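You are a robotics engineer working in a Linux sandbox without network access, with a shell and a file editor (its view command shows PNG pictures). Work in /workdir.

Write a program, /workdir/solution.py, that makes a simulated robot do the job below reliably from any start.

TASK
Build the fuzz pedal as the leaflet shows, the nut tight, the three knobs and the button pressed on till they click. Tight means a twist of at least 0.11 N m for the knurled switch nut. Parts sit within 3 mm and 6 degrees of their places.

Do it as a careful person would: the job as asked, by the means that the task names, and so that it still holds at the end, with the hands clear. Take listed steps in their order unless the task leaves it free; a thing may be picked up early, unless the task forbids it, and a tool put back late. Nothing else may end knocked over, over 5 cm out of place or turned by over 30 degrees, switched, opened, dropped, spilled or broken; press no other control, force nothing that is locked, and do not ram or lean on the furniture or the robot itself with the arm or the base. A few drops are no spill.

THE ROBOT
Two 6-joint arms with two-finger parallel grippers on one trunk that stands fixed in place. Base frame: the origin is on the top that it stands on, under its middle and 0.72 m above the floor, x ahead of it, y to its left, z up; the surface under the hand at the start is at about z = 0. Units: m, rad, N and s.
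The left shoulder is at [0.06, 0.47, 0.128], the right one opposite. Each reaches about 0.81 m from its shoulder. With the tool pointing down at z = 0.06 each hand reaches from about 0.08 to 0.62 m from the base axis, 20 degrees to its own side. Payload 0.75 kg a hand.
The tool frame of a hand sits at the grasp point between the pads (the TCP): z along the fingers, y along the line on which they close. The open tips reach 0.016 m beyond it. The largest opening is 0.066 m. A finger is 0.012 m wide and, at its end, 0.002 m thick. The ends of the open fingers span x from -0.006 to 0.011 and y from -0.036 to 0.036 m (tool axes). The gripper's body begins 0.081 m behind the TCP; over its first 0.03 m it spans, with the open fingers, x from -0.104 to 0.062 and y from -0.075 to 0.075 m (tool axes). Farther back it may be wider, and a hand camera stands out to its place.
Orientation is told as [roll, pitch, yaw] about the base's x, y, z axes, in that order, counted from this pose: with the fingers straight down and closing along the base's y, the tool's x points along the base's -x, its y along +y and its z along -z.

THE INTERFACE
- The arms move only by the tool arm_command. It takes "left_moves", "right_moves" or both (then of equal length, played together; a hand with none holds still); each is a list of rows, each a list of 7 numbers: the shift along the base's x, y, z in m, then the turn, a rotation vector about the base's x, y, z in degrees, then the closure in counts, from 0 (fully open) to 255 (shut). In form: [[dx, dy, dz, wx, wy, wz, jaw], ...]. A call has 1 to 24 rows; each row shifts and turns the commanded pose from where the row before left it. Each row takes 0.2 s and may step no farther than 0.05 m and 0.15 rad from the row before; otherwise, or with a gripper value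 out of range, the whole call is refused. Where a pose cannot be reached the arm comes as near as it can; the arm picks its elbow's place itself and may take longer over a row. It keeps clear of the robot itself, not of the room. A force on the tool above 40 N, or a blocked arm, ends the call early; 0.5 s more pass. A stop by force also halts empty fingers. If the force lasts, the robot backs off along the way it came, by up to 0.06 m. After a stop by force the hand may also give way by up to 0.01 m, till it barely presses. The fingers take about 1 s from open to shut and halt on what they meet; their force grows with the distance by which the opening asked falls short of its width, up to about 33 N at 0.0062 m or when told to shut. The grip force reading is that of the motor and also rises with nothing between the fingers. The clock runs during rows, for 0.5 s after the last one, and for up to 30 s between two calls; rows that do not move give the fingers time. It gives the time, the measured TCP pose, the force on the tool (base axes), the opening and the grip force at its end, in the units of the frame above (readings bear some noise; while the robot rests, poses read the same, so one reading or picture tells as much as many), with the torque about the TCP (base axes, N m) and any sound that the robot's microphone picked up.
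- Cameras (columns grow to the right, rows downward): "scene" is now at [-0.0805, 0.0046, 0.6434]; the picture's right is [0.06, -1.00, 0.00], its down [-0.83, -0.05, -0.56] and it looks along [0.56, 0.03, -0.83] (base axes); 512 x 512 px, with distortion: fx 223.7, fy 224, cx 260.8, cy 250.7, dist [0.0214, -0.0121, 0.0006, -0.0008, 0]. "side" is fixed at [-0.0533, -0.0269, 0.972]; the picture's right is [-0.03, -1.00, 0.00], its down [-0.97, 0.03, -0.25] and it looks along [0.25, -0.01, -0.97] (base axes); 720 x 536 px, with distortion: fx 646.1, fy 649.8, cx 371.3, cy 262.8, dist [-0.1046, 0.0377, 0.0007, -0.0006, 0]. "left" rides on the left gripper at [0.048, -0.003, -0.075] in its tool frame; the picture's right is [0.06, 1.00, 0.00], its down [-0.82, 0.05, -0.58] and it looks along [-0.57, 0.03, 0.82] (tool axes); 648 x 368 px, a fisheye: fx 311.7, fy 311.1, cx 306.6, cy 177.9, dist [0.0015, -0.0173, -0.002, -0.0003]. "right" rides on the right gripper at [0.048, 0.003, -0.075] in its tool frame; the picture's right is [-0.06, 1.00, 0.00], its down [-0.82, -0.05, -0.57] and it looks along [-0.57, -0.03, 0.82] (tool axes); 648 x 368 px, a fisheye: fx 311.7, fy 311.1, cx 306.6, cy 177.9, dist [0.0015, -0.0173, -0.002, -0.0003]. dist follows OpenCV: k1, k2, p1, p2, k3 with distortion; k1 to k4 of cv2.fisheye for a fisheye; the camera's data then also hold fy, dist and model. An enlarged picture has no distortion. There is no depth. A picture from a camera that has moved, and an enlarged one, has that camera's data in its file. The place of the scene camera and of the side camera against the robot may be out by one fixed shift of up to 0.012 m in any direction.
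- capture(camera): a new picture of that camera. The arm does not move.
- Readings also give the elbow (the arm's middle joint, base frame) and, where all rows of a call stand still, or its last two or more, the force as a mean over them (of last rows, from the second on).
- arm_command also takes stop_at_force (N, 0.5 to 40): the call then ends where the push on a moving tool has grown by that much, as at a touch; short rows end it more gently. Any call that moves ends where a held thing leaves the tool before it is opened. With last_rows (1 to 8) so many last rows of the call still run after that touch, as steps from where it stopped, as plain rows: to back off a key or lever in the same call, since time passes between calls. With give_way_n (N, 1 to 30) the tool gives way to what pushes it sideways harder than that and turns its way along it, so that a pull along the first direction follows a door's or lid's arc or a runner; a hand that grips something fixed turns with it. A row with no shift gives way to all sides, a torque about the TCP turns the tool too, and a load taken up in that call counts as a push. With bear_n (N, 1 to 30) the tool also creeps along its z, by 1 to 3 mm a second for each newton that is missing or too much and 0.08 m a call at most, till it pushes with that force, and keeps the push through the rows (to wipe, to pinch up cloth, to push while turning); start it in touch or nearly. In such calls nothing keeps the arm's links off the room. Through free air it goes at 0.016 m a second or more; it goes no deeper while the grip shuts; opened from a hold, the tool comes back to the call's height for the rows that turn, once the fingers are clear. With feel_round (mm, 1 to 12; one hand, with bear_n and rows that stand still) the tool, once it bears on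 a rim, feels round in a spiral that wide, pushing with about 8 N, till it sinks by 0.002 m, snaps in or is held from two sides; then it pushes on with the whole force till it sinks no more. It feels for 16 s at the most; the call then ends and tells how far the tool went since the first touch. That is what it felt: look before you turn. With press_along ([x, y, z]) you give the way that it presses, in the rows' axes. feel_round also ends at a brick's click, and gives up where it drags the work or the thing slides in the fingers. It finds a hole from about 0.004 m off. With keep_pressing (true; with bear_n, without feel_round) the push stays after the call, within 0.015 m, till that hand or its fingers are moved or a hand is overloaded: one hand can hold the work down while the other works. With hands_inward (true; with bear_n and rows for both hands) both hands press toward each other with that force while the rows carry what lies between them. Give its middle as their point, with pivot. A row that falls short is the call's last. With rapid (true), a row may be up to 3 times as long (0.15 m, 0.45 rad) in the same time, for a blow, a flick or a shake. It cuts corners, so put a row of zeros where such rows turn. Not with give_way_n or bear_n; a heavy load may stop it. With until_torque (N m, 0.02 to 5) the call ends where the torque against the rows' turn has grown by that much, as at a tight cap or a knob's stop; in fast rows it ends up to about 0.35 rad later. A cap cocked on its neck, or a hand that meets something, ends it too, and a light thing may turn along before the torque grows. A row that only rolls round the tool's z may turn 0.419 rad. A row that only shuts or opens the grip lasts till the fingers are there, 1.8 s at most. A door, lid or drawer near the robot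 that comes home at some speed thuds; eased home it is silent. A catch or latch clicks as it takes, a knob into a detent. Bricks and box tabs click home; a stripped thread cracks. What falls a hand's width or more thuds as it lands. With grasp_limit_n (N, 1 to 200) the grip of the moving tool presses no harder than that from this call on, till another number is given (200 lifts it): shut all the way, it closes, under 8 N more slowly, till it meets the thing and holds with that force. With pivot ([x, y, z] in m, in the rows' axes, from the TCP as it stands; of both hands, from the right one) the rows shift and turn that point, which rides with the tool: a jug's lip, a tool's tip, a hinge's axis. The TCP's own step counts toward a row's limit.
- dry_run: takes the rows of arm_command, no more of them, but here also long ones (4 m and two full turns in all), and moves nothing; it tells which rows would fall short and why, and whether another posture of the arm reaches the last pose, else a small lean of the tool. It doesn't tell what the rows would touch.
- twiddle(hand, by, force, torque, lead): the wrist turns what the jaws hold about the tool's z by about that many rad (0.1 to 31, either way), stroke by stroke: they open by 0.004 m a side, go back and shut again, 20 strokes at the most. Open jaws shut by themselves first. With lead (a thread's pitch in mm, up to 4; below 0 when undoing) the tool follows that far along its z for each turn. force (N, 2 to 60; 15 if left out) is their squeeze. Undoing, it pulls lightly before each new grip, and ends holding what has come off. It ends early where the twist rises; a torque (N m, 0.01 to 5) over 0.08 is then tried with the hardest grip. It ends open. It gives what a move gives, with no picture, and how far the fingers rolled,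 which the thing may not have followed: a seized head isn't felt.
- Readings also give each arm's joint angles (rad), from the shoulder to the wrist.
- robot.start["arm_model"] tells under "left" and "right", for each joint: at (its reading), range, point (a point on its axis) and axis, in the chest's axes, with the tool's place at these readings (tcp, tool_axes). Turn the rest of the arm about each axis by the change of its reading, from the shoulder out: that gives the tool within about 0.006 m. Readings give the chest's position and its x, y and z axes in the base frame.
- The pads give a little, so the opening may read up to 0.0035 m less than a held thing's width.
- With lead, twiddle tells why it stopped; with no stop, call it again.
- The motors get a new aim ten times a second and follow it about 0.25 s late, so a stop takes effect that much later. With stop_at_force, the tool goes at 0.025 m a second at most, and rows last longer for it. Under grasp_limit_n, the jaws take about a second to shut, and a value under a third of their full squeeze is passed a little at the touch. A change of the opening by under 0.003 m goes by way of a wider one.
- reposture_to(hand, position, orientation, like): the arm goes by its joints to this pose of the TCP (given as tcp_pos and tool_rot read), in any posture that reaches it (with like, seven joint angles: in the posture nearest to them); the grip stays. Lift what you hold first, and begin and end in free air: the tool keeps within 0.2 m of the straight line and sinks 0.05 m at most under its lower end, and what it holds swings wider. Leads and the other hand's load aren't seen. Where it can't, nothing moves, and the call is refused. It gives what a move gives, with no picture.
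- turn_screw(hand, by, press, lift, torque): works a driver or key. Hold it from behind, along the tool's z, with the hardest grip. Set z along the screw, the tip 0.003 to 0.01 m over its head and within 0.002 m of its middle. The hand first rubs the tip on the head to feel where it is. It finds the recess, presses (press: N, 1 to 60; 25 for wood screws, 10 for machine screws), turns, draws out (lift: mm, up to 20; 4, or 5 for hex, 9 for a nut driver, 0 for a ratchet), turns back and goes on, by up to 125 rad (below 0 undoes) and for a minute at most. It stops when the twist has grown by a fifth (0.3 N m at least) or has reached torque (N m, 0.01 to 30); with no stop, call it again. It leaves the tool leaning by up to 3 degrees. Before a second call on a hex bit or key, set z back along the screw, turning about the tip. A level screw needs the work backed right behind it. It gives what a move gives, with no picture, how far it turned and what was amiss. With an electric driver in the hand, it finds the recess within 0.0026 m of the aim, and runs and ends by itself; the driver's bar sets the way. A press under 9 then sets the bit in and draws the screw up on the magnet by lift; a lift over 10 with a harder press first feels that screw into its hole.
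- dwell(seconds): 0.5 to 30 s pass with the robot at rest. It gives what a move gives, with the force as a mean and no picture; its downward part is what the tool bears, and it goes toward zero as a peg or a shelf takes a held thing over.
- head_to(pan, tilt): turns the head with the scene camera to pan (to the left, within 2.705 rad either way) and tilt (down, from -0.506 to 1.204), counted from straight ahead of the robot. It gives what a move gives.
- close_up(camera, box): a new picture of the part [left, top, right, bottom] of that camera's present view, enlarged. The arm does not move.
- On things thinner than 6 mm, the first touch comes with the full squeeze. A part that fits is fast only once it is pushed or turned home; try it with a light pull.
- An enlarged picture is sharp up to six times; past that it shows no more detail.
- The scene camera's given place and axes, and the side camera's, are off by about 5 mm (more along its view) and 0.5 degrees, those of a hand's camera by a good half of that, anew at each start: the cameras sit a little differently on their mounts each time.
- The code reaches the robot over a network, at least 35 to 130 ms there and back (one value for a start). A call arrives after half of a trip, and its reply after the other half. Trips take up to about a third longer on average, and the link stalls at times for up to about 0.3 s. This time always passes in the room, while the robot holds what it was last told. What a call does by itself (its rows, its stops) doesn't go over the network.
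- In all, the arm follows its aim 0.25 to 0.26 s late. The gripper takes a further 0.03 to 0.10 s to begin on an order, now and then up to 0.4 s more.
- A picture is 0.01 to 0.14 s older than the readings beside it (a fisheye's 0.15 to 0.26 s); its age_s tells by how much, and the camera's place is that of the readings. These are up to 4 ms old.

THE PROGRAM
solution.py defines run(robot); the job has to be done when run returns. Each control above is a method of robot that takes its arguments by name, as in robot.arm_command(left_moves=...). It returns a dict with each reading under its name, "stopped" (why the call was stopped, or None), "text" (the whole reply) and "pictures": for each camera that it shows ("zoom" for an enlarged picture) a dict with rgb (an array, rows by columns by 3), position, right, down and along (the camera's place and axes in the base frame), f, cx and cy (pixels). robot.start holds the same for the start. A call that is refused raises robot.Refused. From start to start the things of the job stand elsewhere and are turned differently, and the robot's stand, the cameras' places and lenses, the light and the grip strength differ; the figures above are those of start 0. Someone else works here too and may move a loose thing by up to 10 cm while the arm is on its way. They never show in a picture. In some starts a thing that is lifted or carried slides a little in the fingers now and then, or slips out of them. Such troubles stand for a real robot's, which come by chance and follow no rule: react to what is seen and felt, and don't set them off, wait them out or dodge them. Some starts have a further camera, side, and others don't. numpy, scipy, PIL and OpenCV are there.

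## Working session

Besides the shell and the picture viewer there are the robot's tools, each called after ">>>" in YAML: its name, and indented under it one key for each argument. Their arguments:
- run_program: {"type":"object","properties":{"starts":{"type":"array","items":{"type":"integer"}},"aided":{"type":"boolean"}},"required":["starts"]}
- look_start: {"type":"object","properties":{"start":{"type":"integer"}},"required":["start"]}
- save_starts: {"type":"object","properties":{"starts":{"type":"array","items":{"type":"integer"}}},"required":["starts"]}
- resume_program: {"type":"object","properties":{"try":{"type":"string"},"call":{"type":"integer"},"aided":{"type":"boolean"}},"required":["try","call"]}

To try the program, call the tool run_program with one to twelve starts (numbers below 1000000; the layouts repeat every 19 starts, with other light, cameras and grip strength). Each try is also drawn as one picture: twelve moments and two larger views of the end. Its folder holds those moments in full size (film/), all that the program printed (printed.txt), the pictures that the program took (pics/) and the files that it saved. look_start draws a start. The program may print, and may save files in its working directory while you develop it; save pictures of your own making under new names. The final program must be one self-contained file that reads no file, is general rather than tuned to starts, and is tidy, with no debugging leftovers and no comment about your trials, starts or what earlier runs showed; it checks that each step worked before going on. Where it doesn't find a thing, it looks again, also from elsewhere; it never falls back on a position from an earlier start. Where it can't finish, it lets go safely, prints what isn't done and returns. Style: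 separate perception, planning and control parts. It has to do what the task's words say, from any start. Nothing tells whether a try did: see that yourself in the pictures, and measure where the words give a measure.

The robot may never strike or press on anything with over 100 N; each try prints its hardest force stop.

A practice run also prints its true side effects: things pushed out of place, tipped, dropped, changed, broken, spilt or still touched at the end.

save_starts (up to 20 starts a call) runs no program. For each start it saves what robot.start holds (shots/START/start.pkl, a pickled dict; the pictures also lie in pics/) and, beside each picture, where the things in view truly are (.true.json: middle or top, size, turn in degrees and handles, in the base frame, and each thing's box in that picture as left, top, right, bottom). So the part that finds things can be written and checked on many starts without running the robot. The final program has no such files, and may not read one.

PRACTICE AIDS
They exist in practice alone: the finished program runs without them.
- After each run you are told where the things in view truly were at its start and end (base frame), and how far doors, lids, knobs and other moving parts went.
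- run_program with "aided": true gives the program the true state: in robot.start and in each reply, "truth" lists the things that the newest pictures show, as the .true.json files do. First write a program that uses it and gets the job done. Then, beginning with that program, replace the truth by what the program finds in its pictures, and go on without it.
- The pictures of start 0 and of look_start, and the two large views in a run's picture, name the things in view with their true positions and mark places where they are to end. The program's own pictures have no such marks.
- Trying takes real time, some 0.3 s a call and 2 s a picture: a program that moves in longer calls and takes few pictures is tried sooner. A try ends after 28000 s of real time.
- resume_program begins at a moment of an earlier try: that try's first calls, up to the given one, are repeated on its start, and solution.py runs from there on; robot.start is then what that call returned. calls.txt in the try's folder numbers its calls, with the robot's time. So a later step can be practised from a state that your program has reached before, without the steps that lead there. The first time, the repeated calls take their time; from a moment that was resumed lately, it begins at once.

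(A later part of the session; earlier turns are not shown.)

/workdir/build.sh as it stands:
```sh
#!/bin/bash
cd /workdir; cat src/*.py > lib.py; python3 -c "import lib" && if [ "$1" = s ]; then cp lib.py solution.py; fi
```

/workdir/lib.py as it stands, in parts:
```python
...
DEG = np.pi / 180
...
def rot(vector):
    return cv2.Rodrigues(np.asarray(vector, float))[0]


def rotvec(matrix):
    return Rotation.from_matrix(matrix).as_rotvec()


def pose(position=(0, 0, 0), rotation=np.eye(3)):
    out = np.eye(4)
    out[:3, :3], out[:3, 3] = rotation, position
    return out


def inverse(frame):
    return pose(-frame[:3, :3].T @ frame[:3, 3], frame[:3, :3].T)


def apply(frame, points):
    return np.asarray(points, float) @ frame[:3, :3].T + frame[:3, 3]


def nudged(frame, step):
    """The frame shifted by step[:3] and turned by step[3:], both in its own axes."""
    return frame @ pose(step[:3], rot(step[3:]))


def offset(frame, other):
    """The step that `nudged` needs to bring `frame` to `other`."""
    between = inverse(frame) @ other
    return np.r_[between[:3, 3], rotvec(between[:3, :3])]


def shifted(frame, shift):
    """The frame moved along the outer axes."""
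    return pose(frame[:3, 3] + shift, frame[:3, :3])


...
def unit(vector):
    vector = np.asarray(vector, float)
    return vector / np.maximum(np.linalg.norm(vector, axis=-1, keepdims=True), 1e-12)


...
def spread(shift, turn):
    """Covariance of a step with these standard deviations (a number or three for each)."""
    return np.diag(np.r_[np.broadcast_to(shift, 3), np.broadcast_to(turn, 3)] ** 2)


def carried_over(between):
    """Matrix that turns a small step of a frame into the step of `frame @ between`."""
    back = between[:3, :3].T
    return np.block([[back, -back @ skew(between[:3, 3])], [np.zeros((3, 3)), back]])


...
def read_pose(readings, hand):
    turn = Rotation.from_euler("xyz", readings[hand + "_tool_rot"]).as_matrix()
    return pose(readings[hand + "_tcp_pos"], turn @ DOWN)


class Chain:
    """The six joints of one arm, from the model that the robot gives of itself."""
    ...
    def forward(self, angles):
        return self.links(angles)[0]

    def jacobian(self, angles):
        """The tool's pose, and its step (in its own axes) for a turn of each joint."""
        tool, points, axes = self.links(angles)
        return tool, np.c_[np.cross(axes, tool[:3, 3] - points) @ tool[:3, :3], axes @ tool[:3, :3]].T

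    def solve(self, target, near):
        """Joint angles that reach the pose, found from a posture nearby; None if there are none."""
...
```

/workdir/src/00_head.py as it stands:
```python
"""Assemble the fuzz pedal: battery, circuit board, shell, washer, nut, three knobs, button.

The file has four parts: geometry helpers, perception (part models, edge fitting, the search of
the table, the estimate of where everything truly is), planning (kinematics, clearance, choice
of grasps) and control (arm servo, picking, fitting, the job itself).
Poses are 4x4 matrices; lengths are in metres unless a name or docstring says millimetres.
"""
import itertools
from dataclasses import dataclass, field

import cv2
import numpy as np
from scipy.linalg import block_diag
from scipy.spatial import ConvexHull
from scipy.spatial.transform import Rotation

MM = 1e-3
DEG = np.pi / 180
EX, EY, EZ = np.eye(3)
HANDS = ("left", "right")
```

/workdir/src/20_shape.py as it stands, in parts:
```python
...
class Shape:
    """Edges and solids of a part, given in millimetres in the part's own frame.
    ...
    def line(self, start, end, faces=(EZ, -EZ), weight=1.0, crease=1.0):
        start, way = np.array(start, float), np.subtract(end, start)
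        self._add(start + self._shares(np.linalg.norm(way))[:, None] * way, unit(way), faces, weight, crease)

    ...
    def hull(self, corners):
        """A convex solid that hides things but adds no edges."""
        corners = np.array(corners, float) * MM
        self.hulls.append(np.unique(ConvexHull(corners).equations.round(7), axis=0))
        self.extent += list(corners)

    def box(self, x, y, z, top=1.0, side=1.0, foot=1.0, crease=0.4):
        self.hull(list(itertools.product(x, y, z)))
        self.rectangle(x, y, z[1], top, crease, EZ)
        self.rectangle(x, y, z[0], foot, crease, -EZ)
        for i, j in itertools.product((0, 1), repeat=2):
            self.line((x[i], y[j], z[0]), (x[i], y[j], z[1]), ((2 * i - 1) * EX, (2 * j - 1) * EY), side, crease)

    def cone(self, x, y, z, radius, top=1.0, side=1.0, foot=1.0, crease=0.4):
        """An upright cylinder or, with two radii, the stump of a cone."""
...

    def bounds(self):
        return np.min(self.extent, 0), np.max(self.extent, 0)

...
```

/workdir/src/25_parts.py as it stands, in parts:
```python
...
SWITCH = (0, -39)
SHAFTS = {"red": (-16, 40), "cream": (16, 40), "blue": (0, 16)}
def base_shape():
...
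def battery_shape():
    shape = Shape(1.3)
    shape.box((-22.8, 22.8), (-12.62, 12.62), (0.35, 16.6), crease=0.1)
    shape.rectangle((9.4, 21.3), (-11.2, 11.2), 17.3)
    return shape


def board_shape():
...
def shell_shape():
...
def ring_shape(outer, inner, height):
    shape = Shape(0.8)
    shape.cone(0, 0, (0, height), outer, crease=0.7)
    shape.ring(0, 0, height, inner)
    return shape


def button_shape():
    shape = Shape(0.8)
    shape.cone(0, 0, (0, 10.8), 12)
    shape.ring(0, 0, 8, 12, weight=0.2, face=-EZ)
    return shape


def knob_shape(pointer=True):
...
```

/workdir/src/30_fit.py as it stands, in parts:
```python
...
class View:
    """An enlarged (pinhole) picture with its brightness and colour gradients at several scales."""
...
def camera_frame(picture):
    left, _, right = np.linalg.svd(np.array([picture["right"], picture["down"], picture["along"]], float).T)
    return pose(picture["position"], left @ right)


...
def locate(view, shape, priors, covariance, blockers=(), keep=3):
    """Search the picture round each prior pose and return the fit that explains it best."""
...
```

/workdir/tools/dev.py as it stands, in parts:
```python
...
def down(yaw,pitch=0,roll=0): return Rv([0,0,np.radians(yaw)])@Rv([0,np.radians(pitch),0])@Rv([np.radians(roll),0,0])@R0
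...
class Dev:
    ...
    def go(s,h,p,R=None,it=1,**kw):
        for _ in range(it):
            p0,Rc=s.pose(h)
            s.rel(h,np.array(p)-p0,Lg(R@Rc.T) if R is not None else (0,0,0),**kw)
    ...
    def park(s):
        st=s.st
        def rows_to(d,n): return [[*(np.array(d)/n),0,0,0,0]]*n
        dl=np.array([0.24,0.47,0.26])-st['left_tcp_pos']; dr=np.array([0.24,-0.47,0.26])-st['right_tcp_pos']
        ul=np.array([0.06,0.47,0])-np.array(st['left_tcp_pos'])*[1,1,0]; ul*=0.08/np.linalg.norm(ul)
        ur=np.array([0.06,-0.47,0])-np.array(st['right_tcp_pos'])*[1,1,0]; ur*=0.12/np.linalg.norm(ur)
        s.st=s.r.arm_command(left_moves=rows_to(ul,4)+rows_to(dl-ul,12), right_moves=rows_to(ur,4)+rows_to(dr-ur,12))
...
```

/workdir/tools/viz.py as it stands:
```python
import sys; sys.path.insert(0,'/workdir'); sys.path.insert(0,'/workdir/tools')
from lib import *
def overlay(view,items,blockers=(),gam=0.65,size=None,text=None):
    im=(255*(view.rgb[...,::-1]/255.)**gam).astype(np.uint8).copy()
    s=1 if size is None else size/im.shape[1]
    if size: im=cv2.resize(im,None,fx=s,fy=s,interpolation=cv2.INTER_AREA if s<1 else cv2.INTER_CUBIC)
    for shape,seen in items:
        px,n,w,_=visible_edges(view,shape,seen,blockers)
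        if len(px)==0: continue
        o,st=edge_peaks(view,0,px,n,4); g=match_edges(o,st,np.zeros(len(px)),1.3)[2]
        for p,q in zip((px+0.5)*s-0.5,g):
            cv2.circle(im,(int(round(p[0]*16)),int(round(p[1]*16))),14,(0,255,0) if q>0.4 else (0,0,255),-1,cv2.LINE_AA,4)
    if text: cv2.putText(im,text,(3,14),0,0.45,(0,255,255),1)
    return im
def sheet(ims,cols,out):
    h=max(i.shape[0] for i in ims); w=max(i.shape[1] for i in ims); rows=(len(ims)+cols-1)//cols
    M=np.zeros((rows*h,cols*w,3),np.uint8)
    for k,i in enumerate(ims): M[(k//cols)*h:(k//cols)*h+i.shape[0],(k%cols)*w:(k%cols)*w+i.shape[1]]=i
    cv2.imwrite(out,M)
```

View /workdir/v/19.png

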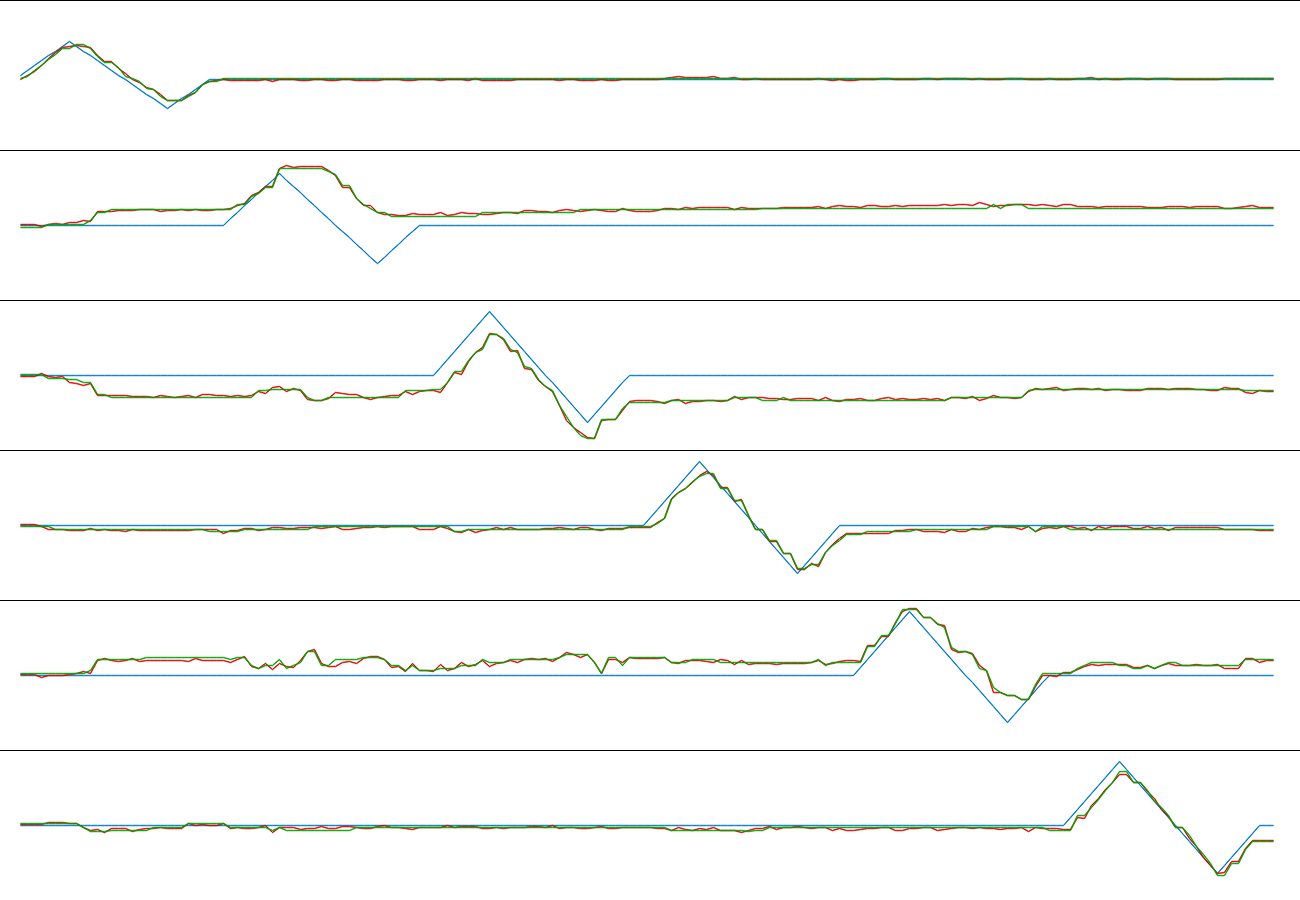

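```bash
cd /workdir && cat > solution.py <<'EOF'
import sys, os; sys.path.insert(0,'/workdir/tools'); sys.path.insert(0,'/workdir')
from dev import Dev, down, pickle
from lib import *
np.set_printoptions(linewidth=200,suppress=True,precision=2)
BAND=np.array([3,13,4.5,3.5,4,4])*1e-3
JUMP=np.array([1,3,2.5,2.5,3,2.5])*1e-3
class A:
    def __init__(s,robot,st,h):
        s.r=robot; s.h=h; s.ch=Chain(robot.start,h); s.read(st); s.aim=s.q.copy(); s.centre=np.zeros(6)
    def read(s,st):
        s.st=st; s.T=read_pose(st,s.h); s.q=s.ch.solve(s.T,np.array(st[s.h+'_joint angles'])[s.ch.used])
    def send(s,aims,hold=0):
        rows=[]; T0=s.ch.forward(s.aim)
        for q in aims:
            T=s.ch.forward(q); rows.append([*map(float,np.r_[T[:3,3]-T0[:3,3],rotvec(T[:3,:3]@T0[:3,:3].T)/DEG]),0]); T0=T
        s.read(s.r.arm_command(**{s.h+'_moves':rows+[[0]*7]*hold})); s.aim=aims[-1]
        lag=s.aim-s.q; s.centre=np.clip(s.centre,lag-BAND,lag+BAND)
    def to(s,q1,n,moving=np.ones(6,bool),gain=1):
        a=np.where(moving,q1+s.centre+gain*BAND*np.sign(q1-s.q),s.aim)
        s.send([s.aim+(a-s.aim)*k/n for k in range(1,n+1)])
    def smart(s,T,n=1,gain=1):
        J=s.ch.jacobian(s.q)[1]; e=offset(s.T,T); W=1/np.array([.0004,.0004,.0015,.015,.015,.015]); J=J*W[:,None]; e=e*W; best=None
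        for m in itertools.product((False,True),repeat=6):
            m=np.array(m); d=np.zeros(6)
            if m.any(): d[m]=np.linalg.lstsq(J[:,m],e,rcond=None)[0]
            c=((e-J@d)**2).sum()+((J*JUMP)[:,m]**2).sum()*0.5
            if best is None or c<best[0]: best=c,m,d
        if best[1].any(): s.to(s.q+best[2],n,best[1],gain)
    def err(s,T):
        e=s.T[:3,3]-T[:3,3]; return np.hypot(*e[:2])*1000,e[2]*1000,np.linalg.norm(offset(s.T,T)[3:])/DEG
def run(robot):
    d=Dev(robot); d.park(); rng=np.random.default_rng(0); h='left'
    d.go(h,[0.22,0.02,0.12],down(-45),hold=3); a=A(robot,d.st,h); R={}
    for k in range(27):
        mode=('plain','band','smart')[k%3]
        T=pose([rng.uniform(.17,.24),rng.uniform(-.02,.02),rng.uniform(.05,.07)],down(rng.uniform(-80,0)))
        a.to(a.ch.solve(shifted(T,[0,0,.04]),a.q),10); a.to(a.ch.solve(T,a.q),3); E=[a.err(T)]
        for it in range(8):
            if it>=4: T=shifted(T,[0,0,-.003])
            q=a.ch.solve(T,a.q)
            if mode=='plain': a.send([a.aim+(q-a.q)])
            if mode=='band': a.to(q,1,np.abs(q-a.q)>JUMP*.5)
            if mode=='smart': a.smart(T)
            E.append(a.err(T))
        R.setdefault(mode,[]).append(E)
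    for m,E in R.items():
        E=np.array(E); print(m,'lat',np.sqrt((E[...,0]**2).mean(0)),'z',np.sqrt((E[...,1]**2).mean(0)),'ang',np.sqrt((E[...,2]**2).mean(0)))
    pickle.dump(R,open('R.pkl','wb'))
EOF
```

```text
(no output)
```

>>> run_program:
  starts: [21]
  aided: true

```text
start 21: the program ran to its end; ended at 285 s after 268 calls; force stops 0; side effects: none; picture: runs/009_start21/film.png
truly, at the start (base frame, m): pedal base middle [0.136, -0.02, 0.029], turned -128.0 degrees; block battery middle [0.248, 0.39, 0.009], turned -175.0 degrees; circuit board middle [0.315, 0.193, 0.021], turned 90.0 degrees; pedal shell middle [0.178, 0.084, 0.014], turned 86.0 degrees; nylon washer middle [0.16, -0.12, 0.017], turned -90.0 degrees; knurled switch nut middle [0.322, 0.084, 0.004], turned -161.0 degrees; footswitch button middle [0.264, -0.07, 0.006], turned -157.0 degrees; blue pedal knob middle [0.253, -0.235, 0.016], turned 148.0 degrees; red pedal knob middle [0.233, 0.012, 0.008], turned 76.0 degrees; cream pedal knob middle [0.145, -0.29, 0.008], turned 95.0 degrees; boom microphone middle [0.38, -0.17, 0.287], turned 90.0 degrees; case board middle [0.205, 0.23, 0.008], turned -90.0 degrees; pickup leaflet middle [0.504, 0.405, 0.133], turned -90.0 degrees; pedal leaflet middle [0.504, -0.02, 0.133], turned -90.0 degrees; knob board middle [0.19, -0.175, 0.008], turned -90.0 degrees
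truly, at the end (base frame, m): pedal base middle [0.136, -0.02, 0.029], turned -128.0 degrees; block battery middle [0.248, 0.39, 0.009], turned -175.0 degrees; circuit board middle [0.315, 0.193, 0.021], turned 90.0 degrees; pedal shell middle [0.178, 0.084, 0.014], turned 86.0 degrees; nylon washer middle [0.16, -0.12, 0.017], turned -90.0 degrees; knurled switch nut middle [0.322, 0.084, 0.004], turned -161.0 degrees; footswitch button middle [0.264, -0.07, 0.006], turned -157.0 degrees; blue pedal knob middle [0.253, -0.235, 0.016], turned 148.0 degrees; red pedal knob middle [0.233, 0.012, 0.008], turned 76.0 degrees; cream pedal knob middle [0.145, -0.29, 0.008], turned 95.0 degrees; knob board middle [0.19, -0.175, 0.008], turned -90.0 degrees; case board middle [0.205, 0.23, 0.008], turned -90.0 degrees; pedal leaflet middle [0.504, -0.02, 0.133], turned -90.0 degrees; boom microphone middle [0.38, -0.17, 0.287], turned 90.0 degrees
plain lat [2.22 1.4  1.35 1.33 1.78 1.21 1.97 1.39 1.16] z [3.42 2.41 2.84 3.09 2.98 1.33 2.21 2.98 2.39] ang [0.67 0.33 0.41 0.48 0.5  0.38 0.5  0.53 0.52]
band lat [1.44 1.5  1.25 1.31 1.   1.49 1.1  1.43 1.15] z [3.67 3.22 2.33 1.48 1.03 2.13 1.39 1.78 1.57] ang [0.58 0.44 0.4  0.44 0.31 0.44 0.38 0.48 0.37]
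smart lat [1.53 1.04 1.35 0.99 0.93 1.12 0.89 1.39 0.81] z [3.54 2.09 2.45 2.15 1.54 2.21 2.38 1.11 1.45] ang [0.68 0.41 0.59 0.61 0.52 0.45 0.38 0.63 0.76]
```

```bash
cd /workdir && python3 - <<'EOF'
import pickle
for r in ('004_start0','006_start7'):
    try:
        L=pickle.load(open(f'runs/{r}/log.pkl','rb'))['log']
        print(r,[(i,e['cam'],e['tag']) for i,e in enumerate(L)])
    except Exception as e: print(r,e)
EOF
ls runs/004_start0/pics runs/006_start7/pics | grep png | tr '\n' ' '
```

```text
004_start0 [(0, 'right', ''), (1, 'right', ''), (2, 'right', ''), (3, 'right', ''), (4, 'right', ''), (5, 'right', ''), (6, 'right', '')]
006_start7 [(0, 'right', 'fing'), (1, 'right', 'fing'), (2, 'right', 'fing'), (3, 'right', 'fing'), (4, 'left', 'fing'), (5, 'left', 'fing'), (6, 'left', 'fing'), (7, 'left', 'fing'), (8, 'left', 'other'), (9, 'left', 'other'), (10, 'scene', 'arms'), (11, 'side', 'arms')]
000_left.png 000_right.png 000_scene.png 000_side.png 006_right.png 007_zoom.png 008_zoom.png 009_zoom.png 011_right.png 012_zoom.png 015_right.png 000_left.png 000_right.png 000_scene.png 000_side.png 006_zoom.png 009_zoom.png 013_zoom.png 016_zoom.png 023_zoom.png 027_zoom.png 030_zoom.png 034_zoom.png 043_zoom.png 046_zoom.png 049_zoom.png 050_zoom.png 
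```

```bash
cd /workdir && python3 - <<'EOF'
import cv2,numpy as np
ims=[cv2.imread(f'runs/006_start7/pics/{n}_zoom.png') for n in ('043','046','049','050')]
ims=[(255*(cv2.resize(i,None,fx=600/i.shape[1],fy=600/i.shape[1])/255)**0.55).astype(np.uint8) for i in ims]
import sys; sys.path.insert(0,'tools')
from viz import sheet
sheet(ims,2,'v/a.png')
EOF
```

```text
(no output)
```

View /workdir/v/a.png

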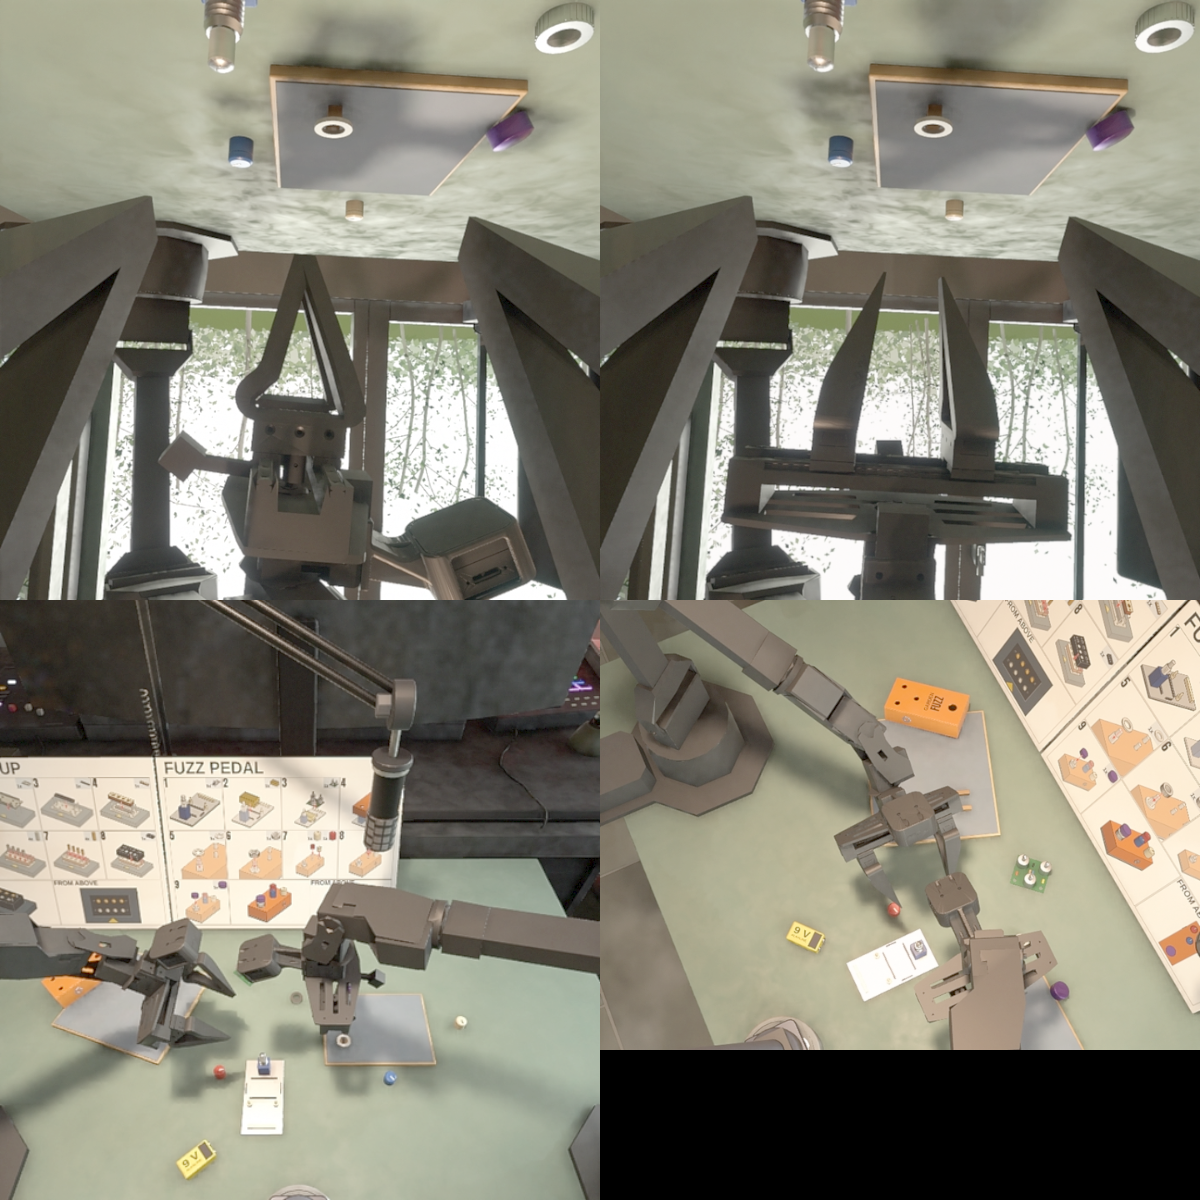

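```bash
cd /workdir && python3 - <<'EOF'
import cv2,numpy as np,pickle,sys
sys.path.insert(0,'tools')
from viz import sheet
L=pickle.load(open('runs/005_start0/log.pkl','rb'))['log']
print([(i,e['tag']) for i,e in enumerate(L)])
ims=[]
for i,e in enumerate(L):
    if any(k in e['tag'] for k in ('washer','nut','button','battery')):
        im=(255*(cv2.resize(e['pic']['rgb'][...,::-1],(330,330),interpolation=cv2.INTER_AREA)/255)**0.65).astype(np.uint8); cv2.putText(im,f"{i} {e['tag']}",(3,14),0,0.45,(0,255,255),1); ims.append(im)
sheet(ims[:16],4,'v/a.png')
EOF
```

```text
[(0, 'base'), (1, 'base'), (2, 'base'), (3, 'base'), (4, 'base'), (5, 'base'), (6, 'base'), (7, 'washer'), (8, 'washer'), (9, 'blue'), (10, 'blue'), (11, 'red'), (12, 'red'), (13, 'nut'), (14, 'nut'), (15, 'shell'), (16, 'shell'), (17, 'shell'), (18, 'shell'), (19, 'shell'), (20, 'board'), (21, 'board'), (22, 'board'), (23, 'board'), (24, 'button'), (25, 'button'), (26, 'battery'), (27, 'battery'), (28, 'battery'), (29, 'battery'), (30, 'cream')]
```

View /workdir/v/a.png

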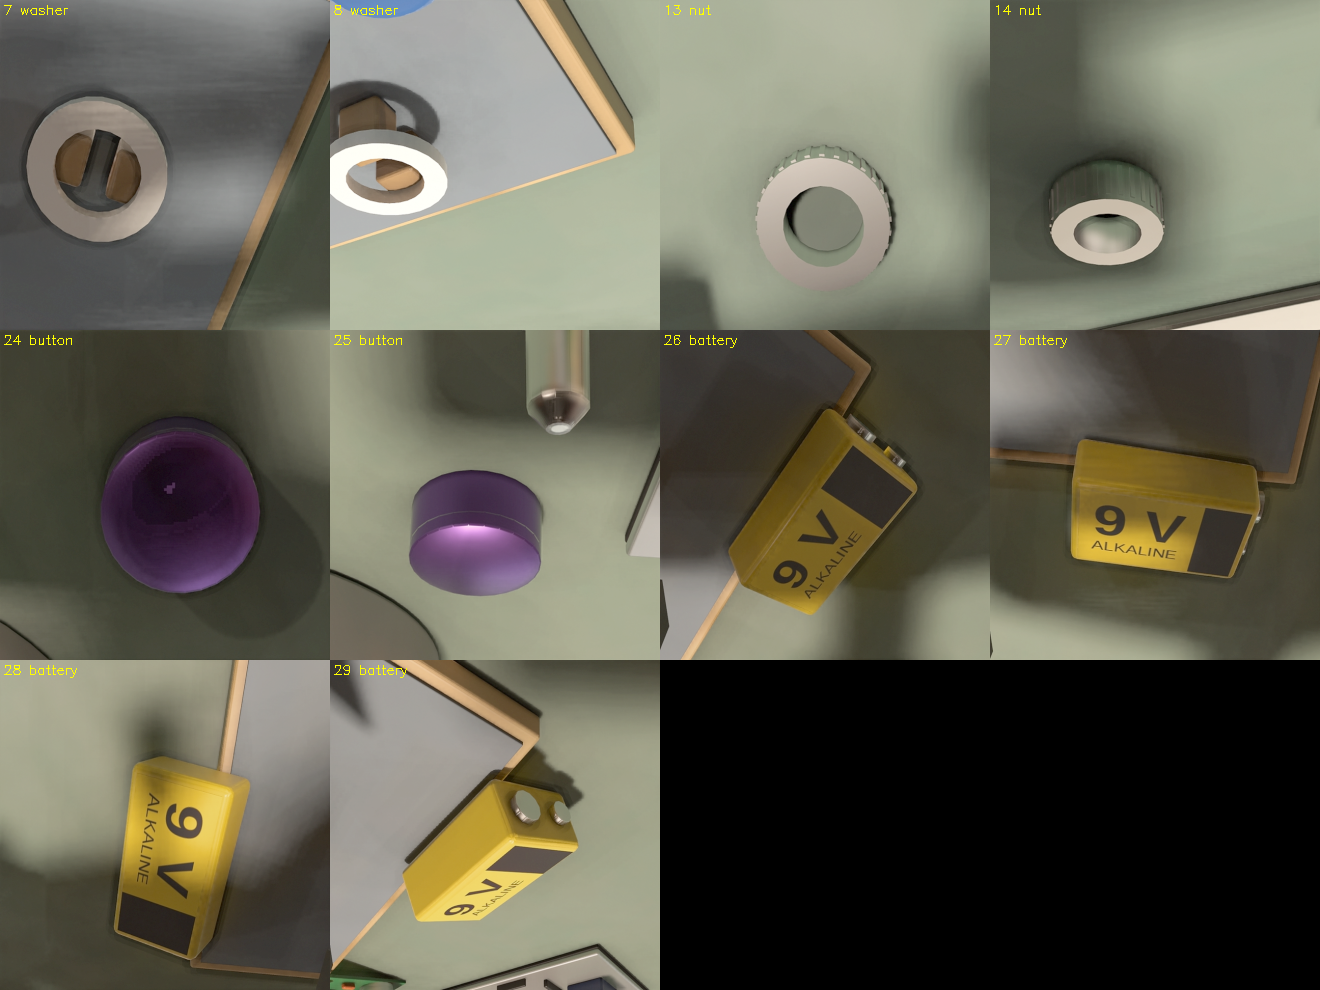

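```bash
cd /workdir && python3 - <<'EOF'
import re
p='src/20_shape.py'; s=open(p).read()
s=s.replace('''    def bounds(self):''','''    def distance(self, points):
        """How far each point lies outside the solids; near a corner the figure is a little low."""
        gaps = [(points @ planes[:, :3].T + planes[:, 3]).max(1) for planes in self.hulls]
        for x, y, z0, z1, r0, r1 in self.cones:
            aside = np.hypot(points[:, 0] - x, points[:, 1] - y) - max(r0, r1)
            gaps.append(np.maximum(aside, np.maximum(z0 - points[:, 2], points[:, 2] - z1)))
        return np.min(gaps, 0)

    def bounds(self):''')
open(p,'w').write(s)
p='src/00_head.py'; s=open(p).read()
s=s.replace('import itertools\n','import copy\nimport functools\nimport itertools\n')
open(p,'w').write(s)
EOF
cat >> src/25_parts.py <<'EOF'
@functools.lru_cache(maxsize=64)
def finger_shape(opening):
    """Both fingers in the tool frame, at an opening in millimetres, as the hand's camera sees them."""
    shape = Shape(1.0)
    for sign in (-1, 1):
        inner, outer = sign * opening / 2, sign * (opening / 2 + 1.46)
        shape.line((5.05, inner, 16), (-5.05, inner, 16), weight=3)
        shape.line((5.05, inner, 16), (5.05, outer, 16), weight=3)
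        shape.line((-5.05, inner, 16), (-15.55, inner + sign * 2.91, -14))
        shape.line((5.05, outer, 16), (12.0, outer + sign * 10.44, -14))
        shape.hull([(x * half, y, z) for x in (-1, 1) for half, y, z in (
            (4.8, inner + sign * 0.3, 15.7), (4.8, outer - sign * 0.3, 15.7),
            (25, inner + sign * 6.2, -44), (17, outer + sign * 20, -44))])
    return shape


def tray_shape(length, width):
    shape = Shape(4.0)
    shape.box((-length / 2, length / 2), (-width / 2, width / 2), (0, 8), side=0, foot=0.5)
    return shape


def solid(x, y, z):
    shape = Shape(10.0)
    shape.hull(list(itertools.product(x, y, z)))
    return shape


def pillar(*steps):
    """Upright cylinders on one axis, each given as (radius, foot, top)."""
    shape = Shape(3.0)
    for radius, foot, top in steps:
        shape.cone(0, 0, (foot, top), radius)
    return shape


def leaflet_shape():
    """The row of leaflets; the origin lies on their front foot line, and they lean back along x."""
    shape = Shape(10.0)
    shape.hull([(x, y, z) for y in (-900, 900) for x, z in ((0, 0), (200, 0), (200, 270), (95, 270))])
    return shape


@dataclass
class Grip:
    centre: tuple               # where the middle of the pads goes (mm)
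    width: float                # of the part between the pads (mm)
    turns: tuple = tuple(range(0, 360, 15))     # of the closing line from the part's y (degrees)


@dataclass
class Part:
    label: str
    shape: Shape
    grips: list
    seat: tuple = (0, 0, 0)     # its place on the base (mm)
    entry: float = 0.0          # how far above its seat it first meets what guides it (mm)
    round: bool = False         # whether every turn about its axis looks and fits the same


def knob_part(colour):
    return Part(colour + " knob", knob_shape(), [Grip((0, 0, 9.5), 17)], (*SHAFTS[colour], 34), 10)


PARTS = {
    "base": Part("base", base_shape(), [Grip((*SWITCH, 21), 17.6, (0, 90, 180, 270))]),
    "battery": Part("battery", battery_shape(), [Grip((1, 0, 12), 48, (90, 270))], (-1, -10, 4), 4),
    "board": Part("circuit board", board_shape(), [Grip((0, 10, 13), 47.6, (90, 270))], (0, 30, 10), 10),
    "shell": Part("shell", shell_shape(), [Grip((0, 0, 19), 58, (90, 270))], (0, 0, 4), 27),
    "washer": Part("washer", ring_shape(10.45, 6.5, 2.5), [Grip((0, 0, 2), 21)], (*SWITCH, 33), 25, True),
    "nut": Part("nut", ring_shape(10.5, 6.4, 8), [Grip((0, 0, 6.5), 21)], (*SWITCH, 35.5), 22.5, True),
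    "red": knob_part("red"),
    "cream": knob_part("cream"),
    "blue": knob_part("blue"),
    "button": Part("button", button_shape(), [Grip((0, 0, 7), 24)], (*SWITCH, 50), 8, True),
}


EOF
cat > src/35_belief.py <<'EOF'
# ======================================================================================
# Perception: one joint estimate of where hands, cameras and things truly are
# ======================================================================================

class Belief:
    """A Kalman filter over a tree of frames whose root, None, is the robot's base frame.

    A hand hangs on its arm's read joint angles plus two unknown errors for each joint: a lasting
    bias, and a play that changes whenever the joint turns.
    """

    BIAS = np.array([15, 20, 20, 40, 40, 40]) * 1e-3
    PLAY = np.array([1.2, 1.5, 2.0, 4.0, 4.0, 4.0]) * 1e-3

    def __init__(self):
        self.parent, self.local, self.block = {}, {}, {}
        self.shapes, self.chains, self.angles = {}, {}, {}
        self.covariance = np.zeros((0, 0))

    def add_arm(self, hand, chain, angles):
        self.chains[hand], self.angles[hand] = chain, angles
        self.place(hand + " bias", None, np.zeros(6), np.diag(self.BIAS ** 2))
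        self.place(hand + " play", None, np.zeros(6), np.diag(self.PLAY ** 2))
        self.place(hand, None, pose(), spread(2 * MM, 0.2 * DEG))

    def place(self, name, parent, local, covariance):
        """Set a frame anew, forgetting what was known of it."""
        if name not in self.block:
            self.block[name] = slice(len(self.covariance), len(self.covariance) + 6)
            self.covariance = block_diag(self.covariance, covariance)
        block = self.block[name]
        self.covariance[block, :] = self.covariance[:, block] = 0
        self.covariance[block, block] = covariance
        self.parent[name], self.local[name] = parent, local

    def loosen(self, name, covariance):
        self.covariance[self.block[name], self.block[name]] += covariance

    def attach(self, name, parent):
        """Let a frame ride on another one from now on."""
        local, slopes = self._between(parent, name)
        change = np.eye(len(self.covariance))
        change[self.block[name]] = slopes
        self.covariance = change @ self.covariance @ change.T
        self.parent[name], self.local[name] = parent, local

    def arm_moved(self, hand, angles):
        kept = np.exp(-np.abs(angles - self.angles[hand]) / 0.04 - 0.02)
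        block = self.block[hand + " play"]
        self.covariance[block, :] *= kept[:, None]
        self.covariance[:, block] *= kept
        self.covariance[block, block] += np.diag((1 - kept ** 2) * self.PLAY ** 2)
        self.local[hand + " play"] *= kept
        self.angles[hand] = angles

    def true_chain(self, hand):
        """The arm's kinematics from read joint angles to where the fingers truly are."""
        chain = copy.copy(self.chains[hand])
        chain.zero = chain.zero - self.local[hand + " bias"] - self.local[hand + " play"]
        chain.tool = chain.tool @ self.local[hand]
        return chain

    def _frame(self, name):
        slopes = np.zeros((6, len(self.covariance)))
        if name is None:
            return pose(), slopes
        if name in self.chains:
            frame, by_joint = self.true_chain(name).jacobian(self.angles[name])
            slopes[:, self.block[name + " bias"]] = slopes[:, self.block[name + " play"]] = by_joint
        else:
            above, slopes = self._frame(self.parent[name])
            frame, slopes = above @ self.local[name], carried_over(self.local[name]) @ slopes
        slopes[:, self.block[name]] += np.eye(6)
        return frame, slopes

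    def _between(self, outer, name):
        (first, first_slopes), (second, second_slopes) = self._frame(outer), self._frame(name)
        between = inverse(first) @ second
        return between, second_slopes - carried_over(between) @ first_slopes

    def pose(self, name, outer=None):
        return self._between(outer, name)[0]

    def doubt(self, name, outer=None):
        slopes = self._between(outer, name)[1]
        return slopes @ self.covariance @ slopes.T

    def observe(self, name, outer, measured, information):
        """Take in a measurement of one frame's pose in another; it may leave directions open."""
        start, change = dict(self.local), np.zeros(len(self.covariance))
        for _ in range(3):
            between, slopes = self._between(outer, name)
            reach = self.covariance @ slopes.T
            gain = reach @ np.linalg.solve(np.eye(6) + information @ slopes @ reach, information)
            change = gain @ (offset(between, measured) + slopes @ change)
            for key, block in self.block.items():
                self.local[key] = start[key] + change[block] if start[key].ndim == 1 else nudged(start[key], change[block])
        self.covariance -= gain @ reach.T
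        self.covariance = (self.covariance + self.covariance.T) / 2


EOF
cat > src/45_eyes.py <<'EOF'
# ======================================================================================
# Perception: looking with a hand's camera
# ======================================================================================

class HandCamera:
    """Takes enlarged pictures from one hand and works what they show into the belief."""

    def __init__(self, robot, belief, hand):
        picture = robot.start["pictures"][hand]
        self.robot, self.belief, self.hand, self.name = robot, belief, hand, hand + " camera"
        self.f, self.centre = picture["f"], np.array([picture["cx"], picture["cy"]])
        self.size = np.array(picture["rgb"].shape[1::-1])
        self.mount = inverse(read_pose(robot.start, hand)) @ camera_frame(picture)
        belief.place(self.name, hand, self.mount, spread(3.5 * MM, 0.35 * DEG))

    def pixels(self, points):
        """Where points of the camera frame lie in the whole fisheye picture."""
        aside = np.linalg.norm(points[:, :2], axis=1, keepdims=True)
        return self.centre + self.f * np.arctan2(aside, points[:, 2:]) * unit(points[:, :2])

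    def snap(self, names):
        """A picture that takes in these things wherever they may be."""
        spots = []
        for name in names:
            seen = self.belief.pose(name, self.name)
            slack = 8 + 2.5 * self.f * np.sqrt(np.trace(self.belief.doubt(name, self.name)[:3, :3])) / np.linalg.norm(seen[:3, 3])
            corners = self.pixels(apply(seen, self.belief.shapes[name].corners()))
            spots += [corners.min(0) - slack, corners.max(0) + slack]
        low, high = np.clip(np.min(spots, 0), 0, self.size), np.clip(np.max(spots, 0), 0, self.size)
        half = np.clip((high - low).max() / 2, 70, self.size[1] / 2 - 1)
        middle = np.clip((low + high) / 2, half, self.size - half - 1)
        return self.close_up([*(middle - half), *(middle + half)])

    def close_up(self, box):
        view = View(self.robot.close_up(camera=self.hand, box=[int(edge) for edge in box])["pictures"]["zoom"])
        chain = self.belief.chains[self.hand]
        angles = chain.solve(view.frame @ inverse(self.mount), self.belief.angles[self.hand])
        if angles is not None:
            self.belief.arm_moved(self.hand, angles)
        return view

    def blockers(self, name):
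        """What may stand between the camera and the thing."""
        found = []
        place = self.belief.pose(name)[:3, 3]
        for other, shape in self.belief.shapes.items():
            if other != name and (other in PARTS or other == self.hand):
                if np.linalg.norm(self.belief.pose(other)[:3, 3] - place) < 0.2:
                    touching = {self.belief.parent[other], other} & {self.belief.parent[name], name} - {None}
                    margin = 0.8 * MM if other == self.hand else -0.2 * MM if touching else 1.0 * MM
                    found.append((shape, self.belief.pose(other, self.name), margin))
        return found

    def fit(self, view, name, turns=(0,), slack=0.0):
        """The thing's best fit in the view, sought round where it is believed to be."""
        prior = self.belief.pose(name, self.name)
        covariance = 1.5 * self.belief.doubt(name, self.name) + spread(0.2 * MM, 0.3 * DEG) + slack
        priors = [prior @ pose(rotation=rot(EZ * turn)) for turn in turns]
        return locate(view, self.belief.shapes[name], priors, covariance, self.blockers(name))

    def take_in(self, name, fit):
        """Work a fit into the belief, allowing for the model's own errors."""
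        sight = fit.seen[:3, :3].T @ fit.seen[:3, 3]
        floor = spread(0.06 * MM, 0.15 * DEG)
        floor[:3, :3] += np.outer(sight, sight) * 0.003 ** 2
        information = fit.information @ np.linalg.inv(np.eye(6) + floor @ fit.information)
        self.belief.observe(name, self.name, fit.seen, information)

    def look(self, *names):
        """Measure these things in one picture; returns those that were seen."""
        view = self.snap(names)
        seen = []
        for name in names:
            fit = self.fit(view, name)
            if fit.score > 0.5 and fit.support > 12:
                self.take_in(name, fit)
                seen.append(name)
        return seen

    def find_fingers(self):
        """Learn how the camera sits on the hand from the open fingers in its picture."""
        view = self.close_up([*(self.centre - 160), *(self.centre + 160)])
        fit = self.fit(view, self.hand)
        if fit.score > 0.5:
            self.belief.observe(self.hand, self.name, fit.seen, fit.information)
        return fit.score > 0.5


EOF
./build.sh && cat > tools/t_fing.py <<'EOF'
from viz import *
import pickle
from types import SimpleNamespace as NS
ims=[]
for run in ('008_start19','008_start20','009_start21'):
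  try: L=pickle.load(open(f'/workdir/runs/{run}/log.pkl','rb'))['log']; st=pickle.load(open(f'/workdir/runs/{run}/start.pkl','rb'))
  except: continue
  for e in L:
    if e['tag']=='fingers':
        h=e['cam']; B=Belief(); ch=Chain(st,h); B.add_arm(h,ch,np.array(e['st'][h+'_joint angles'])[ch.used]); B.shapes[h]=finger_shape(round(e['st'][h+'_gripper_width']*1000,1))
        cam=HandCamera(NS(start=st),B,h); v=View(e['pic']); f=cam.fit(v,h); B.observe(h,cam.name,f.seen,f.information)
        print(run,h,round(f.score,2),(B.local[cam.name][:3,3]*1000).round(1),(np.sqrt(np.diag(B.doubt(cam.name,h)))*1000).round(2),e['st'][h+'_gripper_width'])
        ims.append(overlay(v,[(B.shapes[h],f.seen)])[180:460])
sheet(ims,2,'/workdir/v/a.png')
EOF
cd tools && python3 t_fing.py
```

```text
008_start19 left 0.92 [ 46.   -4.3 -73.7] [0.36 0.3  0.08 3.26 3.35 0.81] 0.0658
008_start19 right 0.78 [ 44.8  -1.  -83.7] [0.52 0.42 0.09 4.21 4.57 1.29] 0.0658
008_start20 left 0.94 [ 47.2  -3.6 -75.9] [0.38 0.31 0.08 3.31 3.43 0.85] 0.0658
008_start20 right 0.86 [ 46.7   2.6 -75.9] [0.38 0.34 0.08 3.54 3.42 0.85] 0.0659
```

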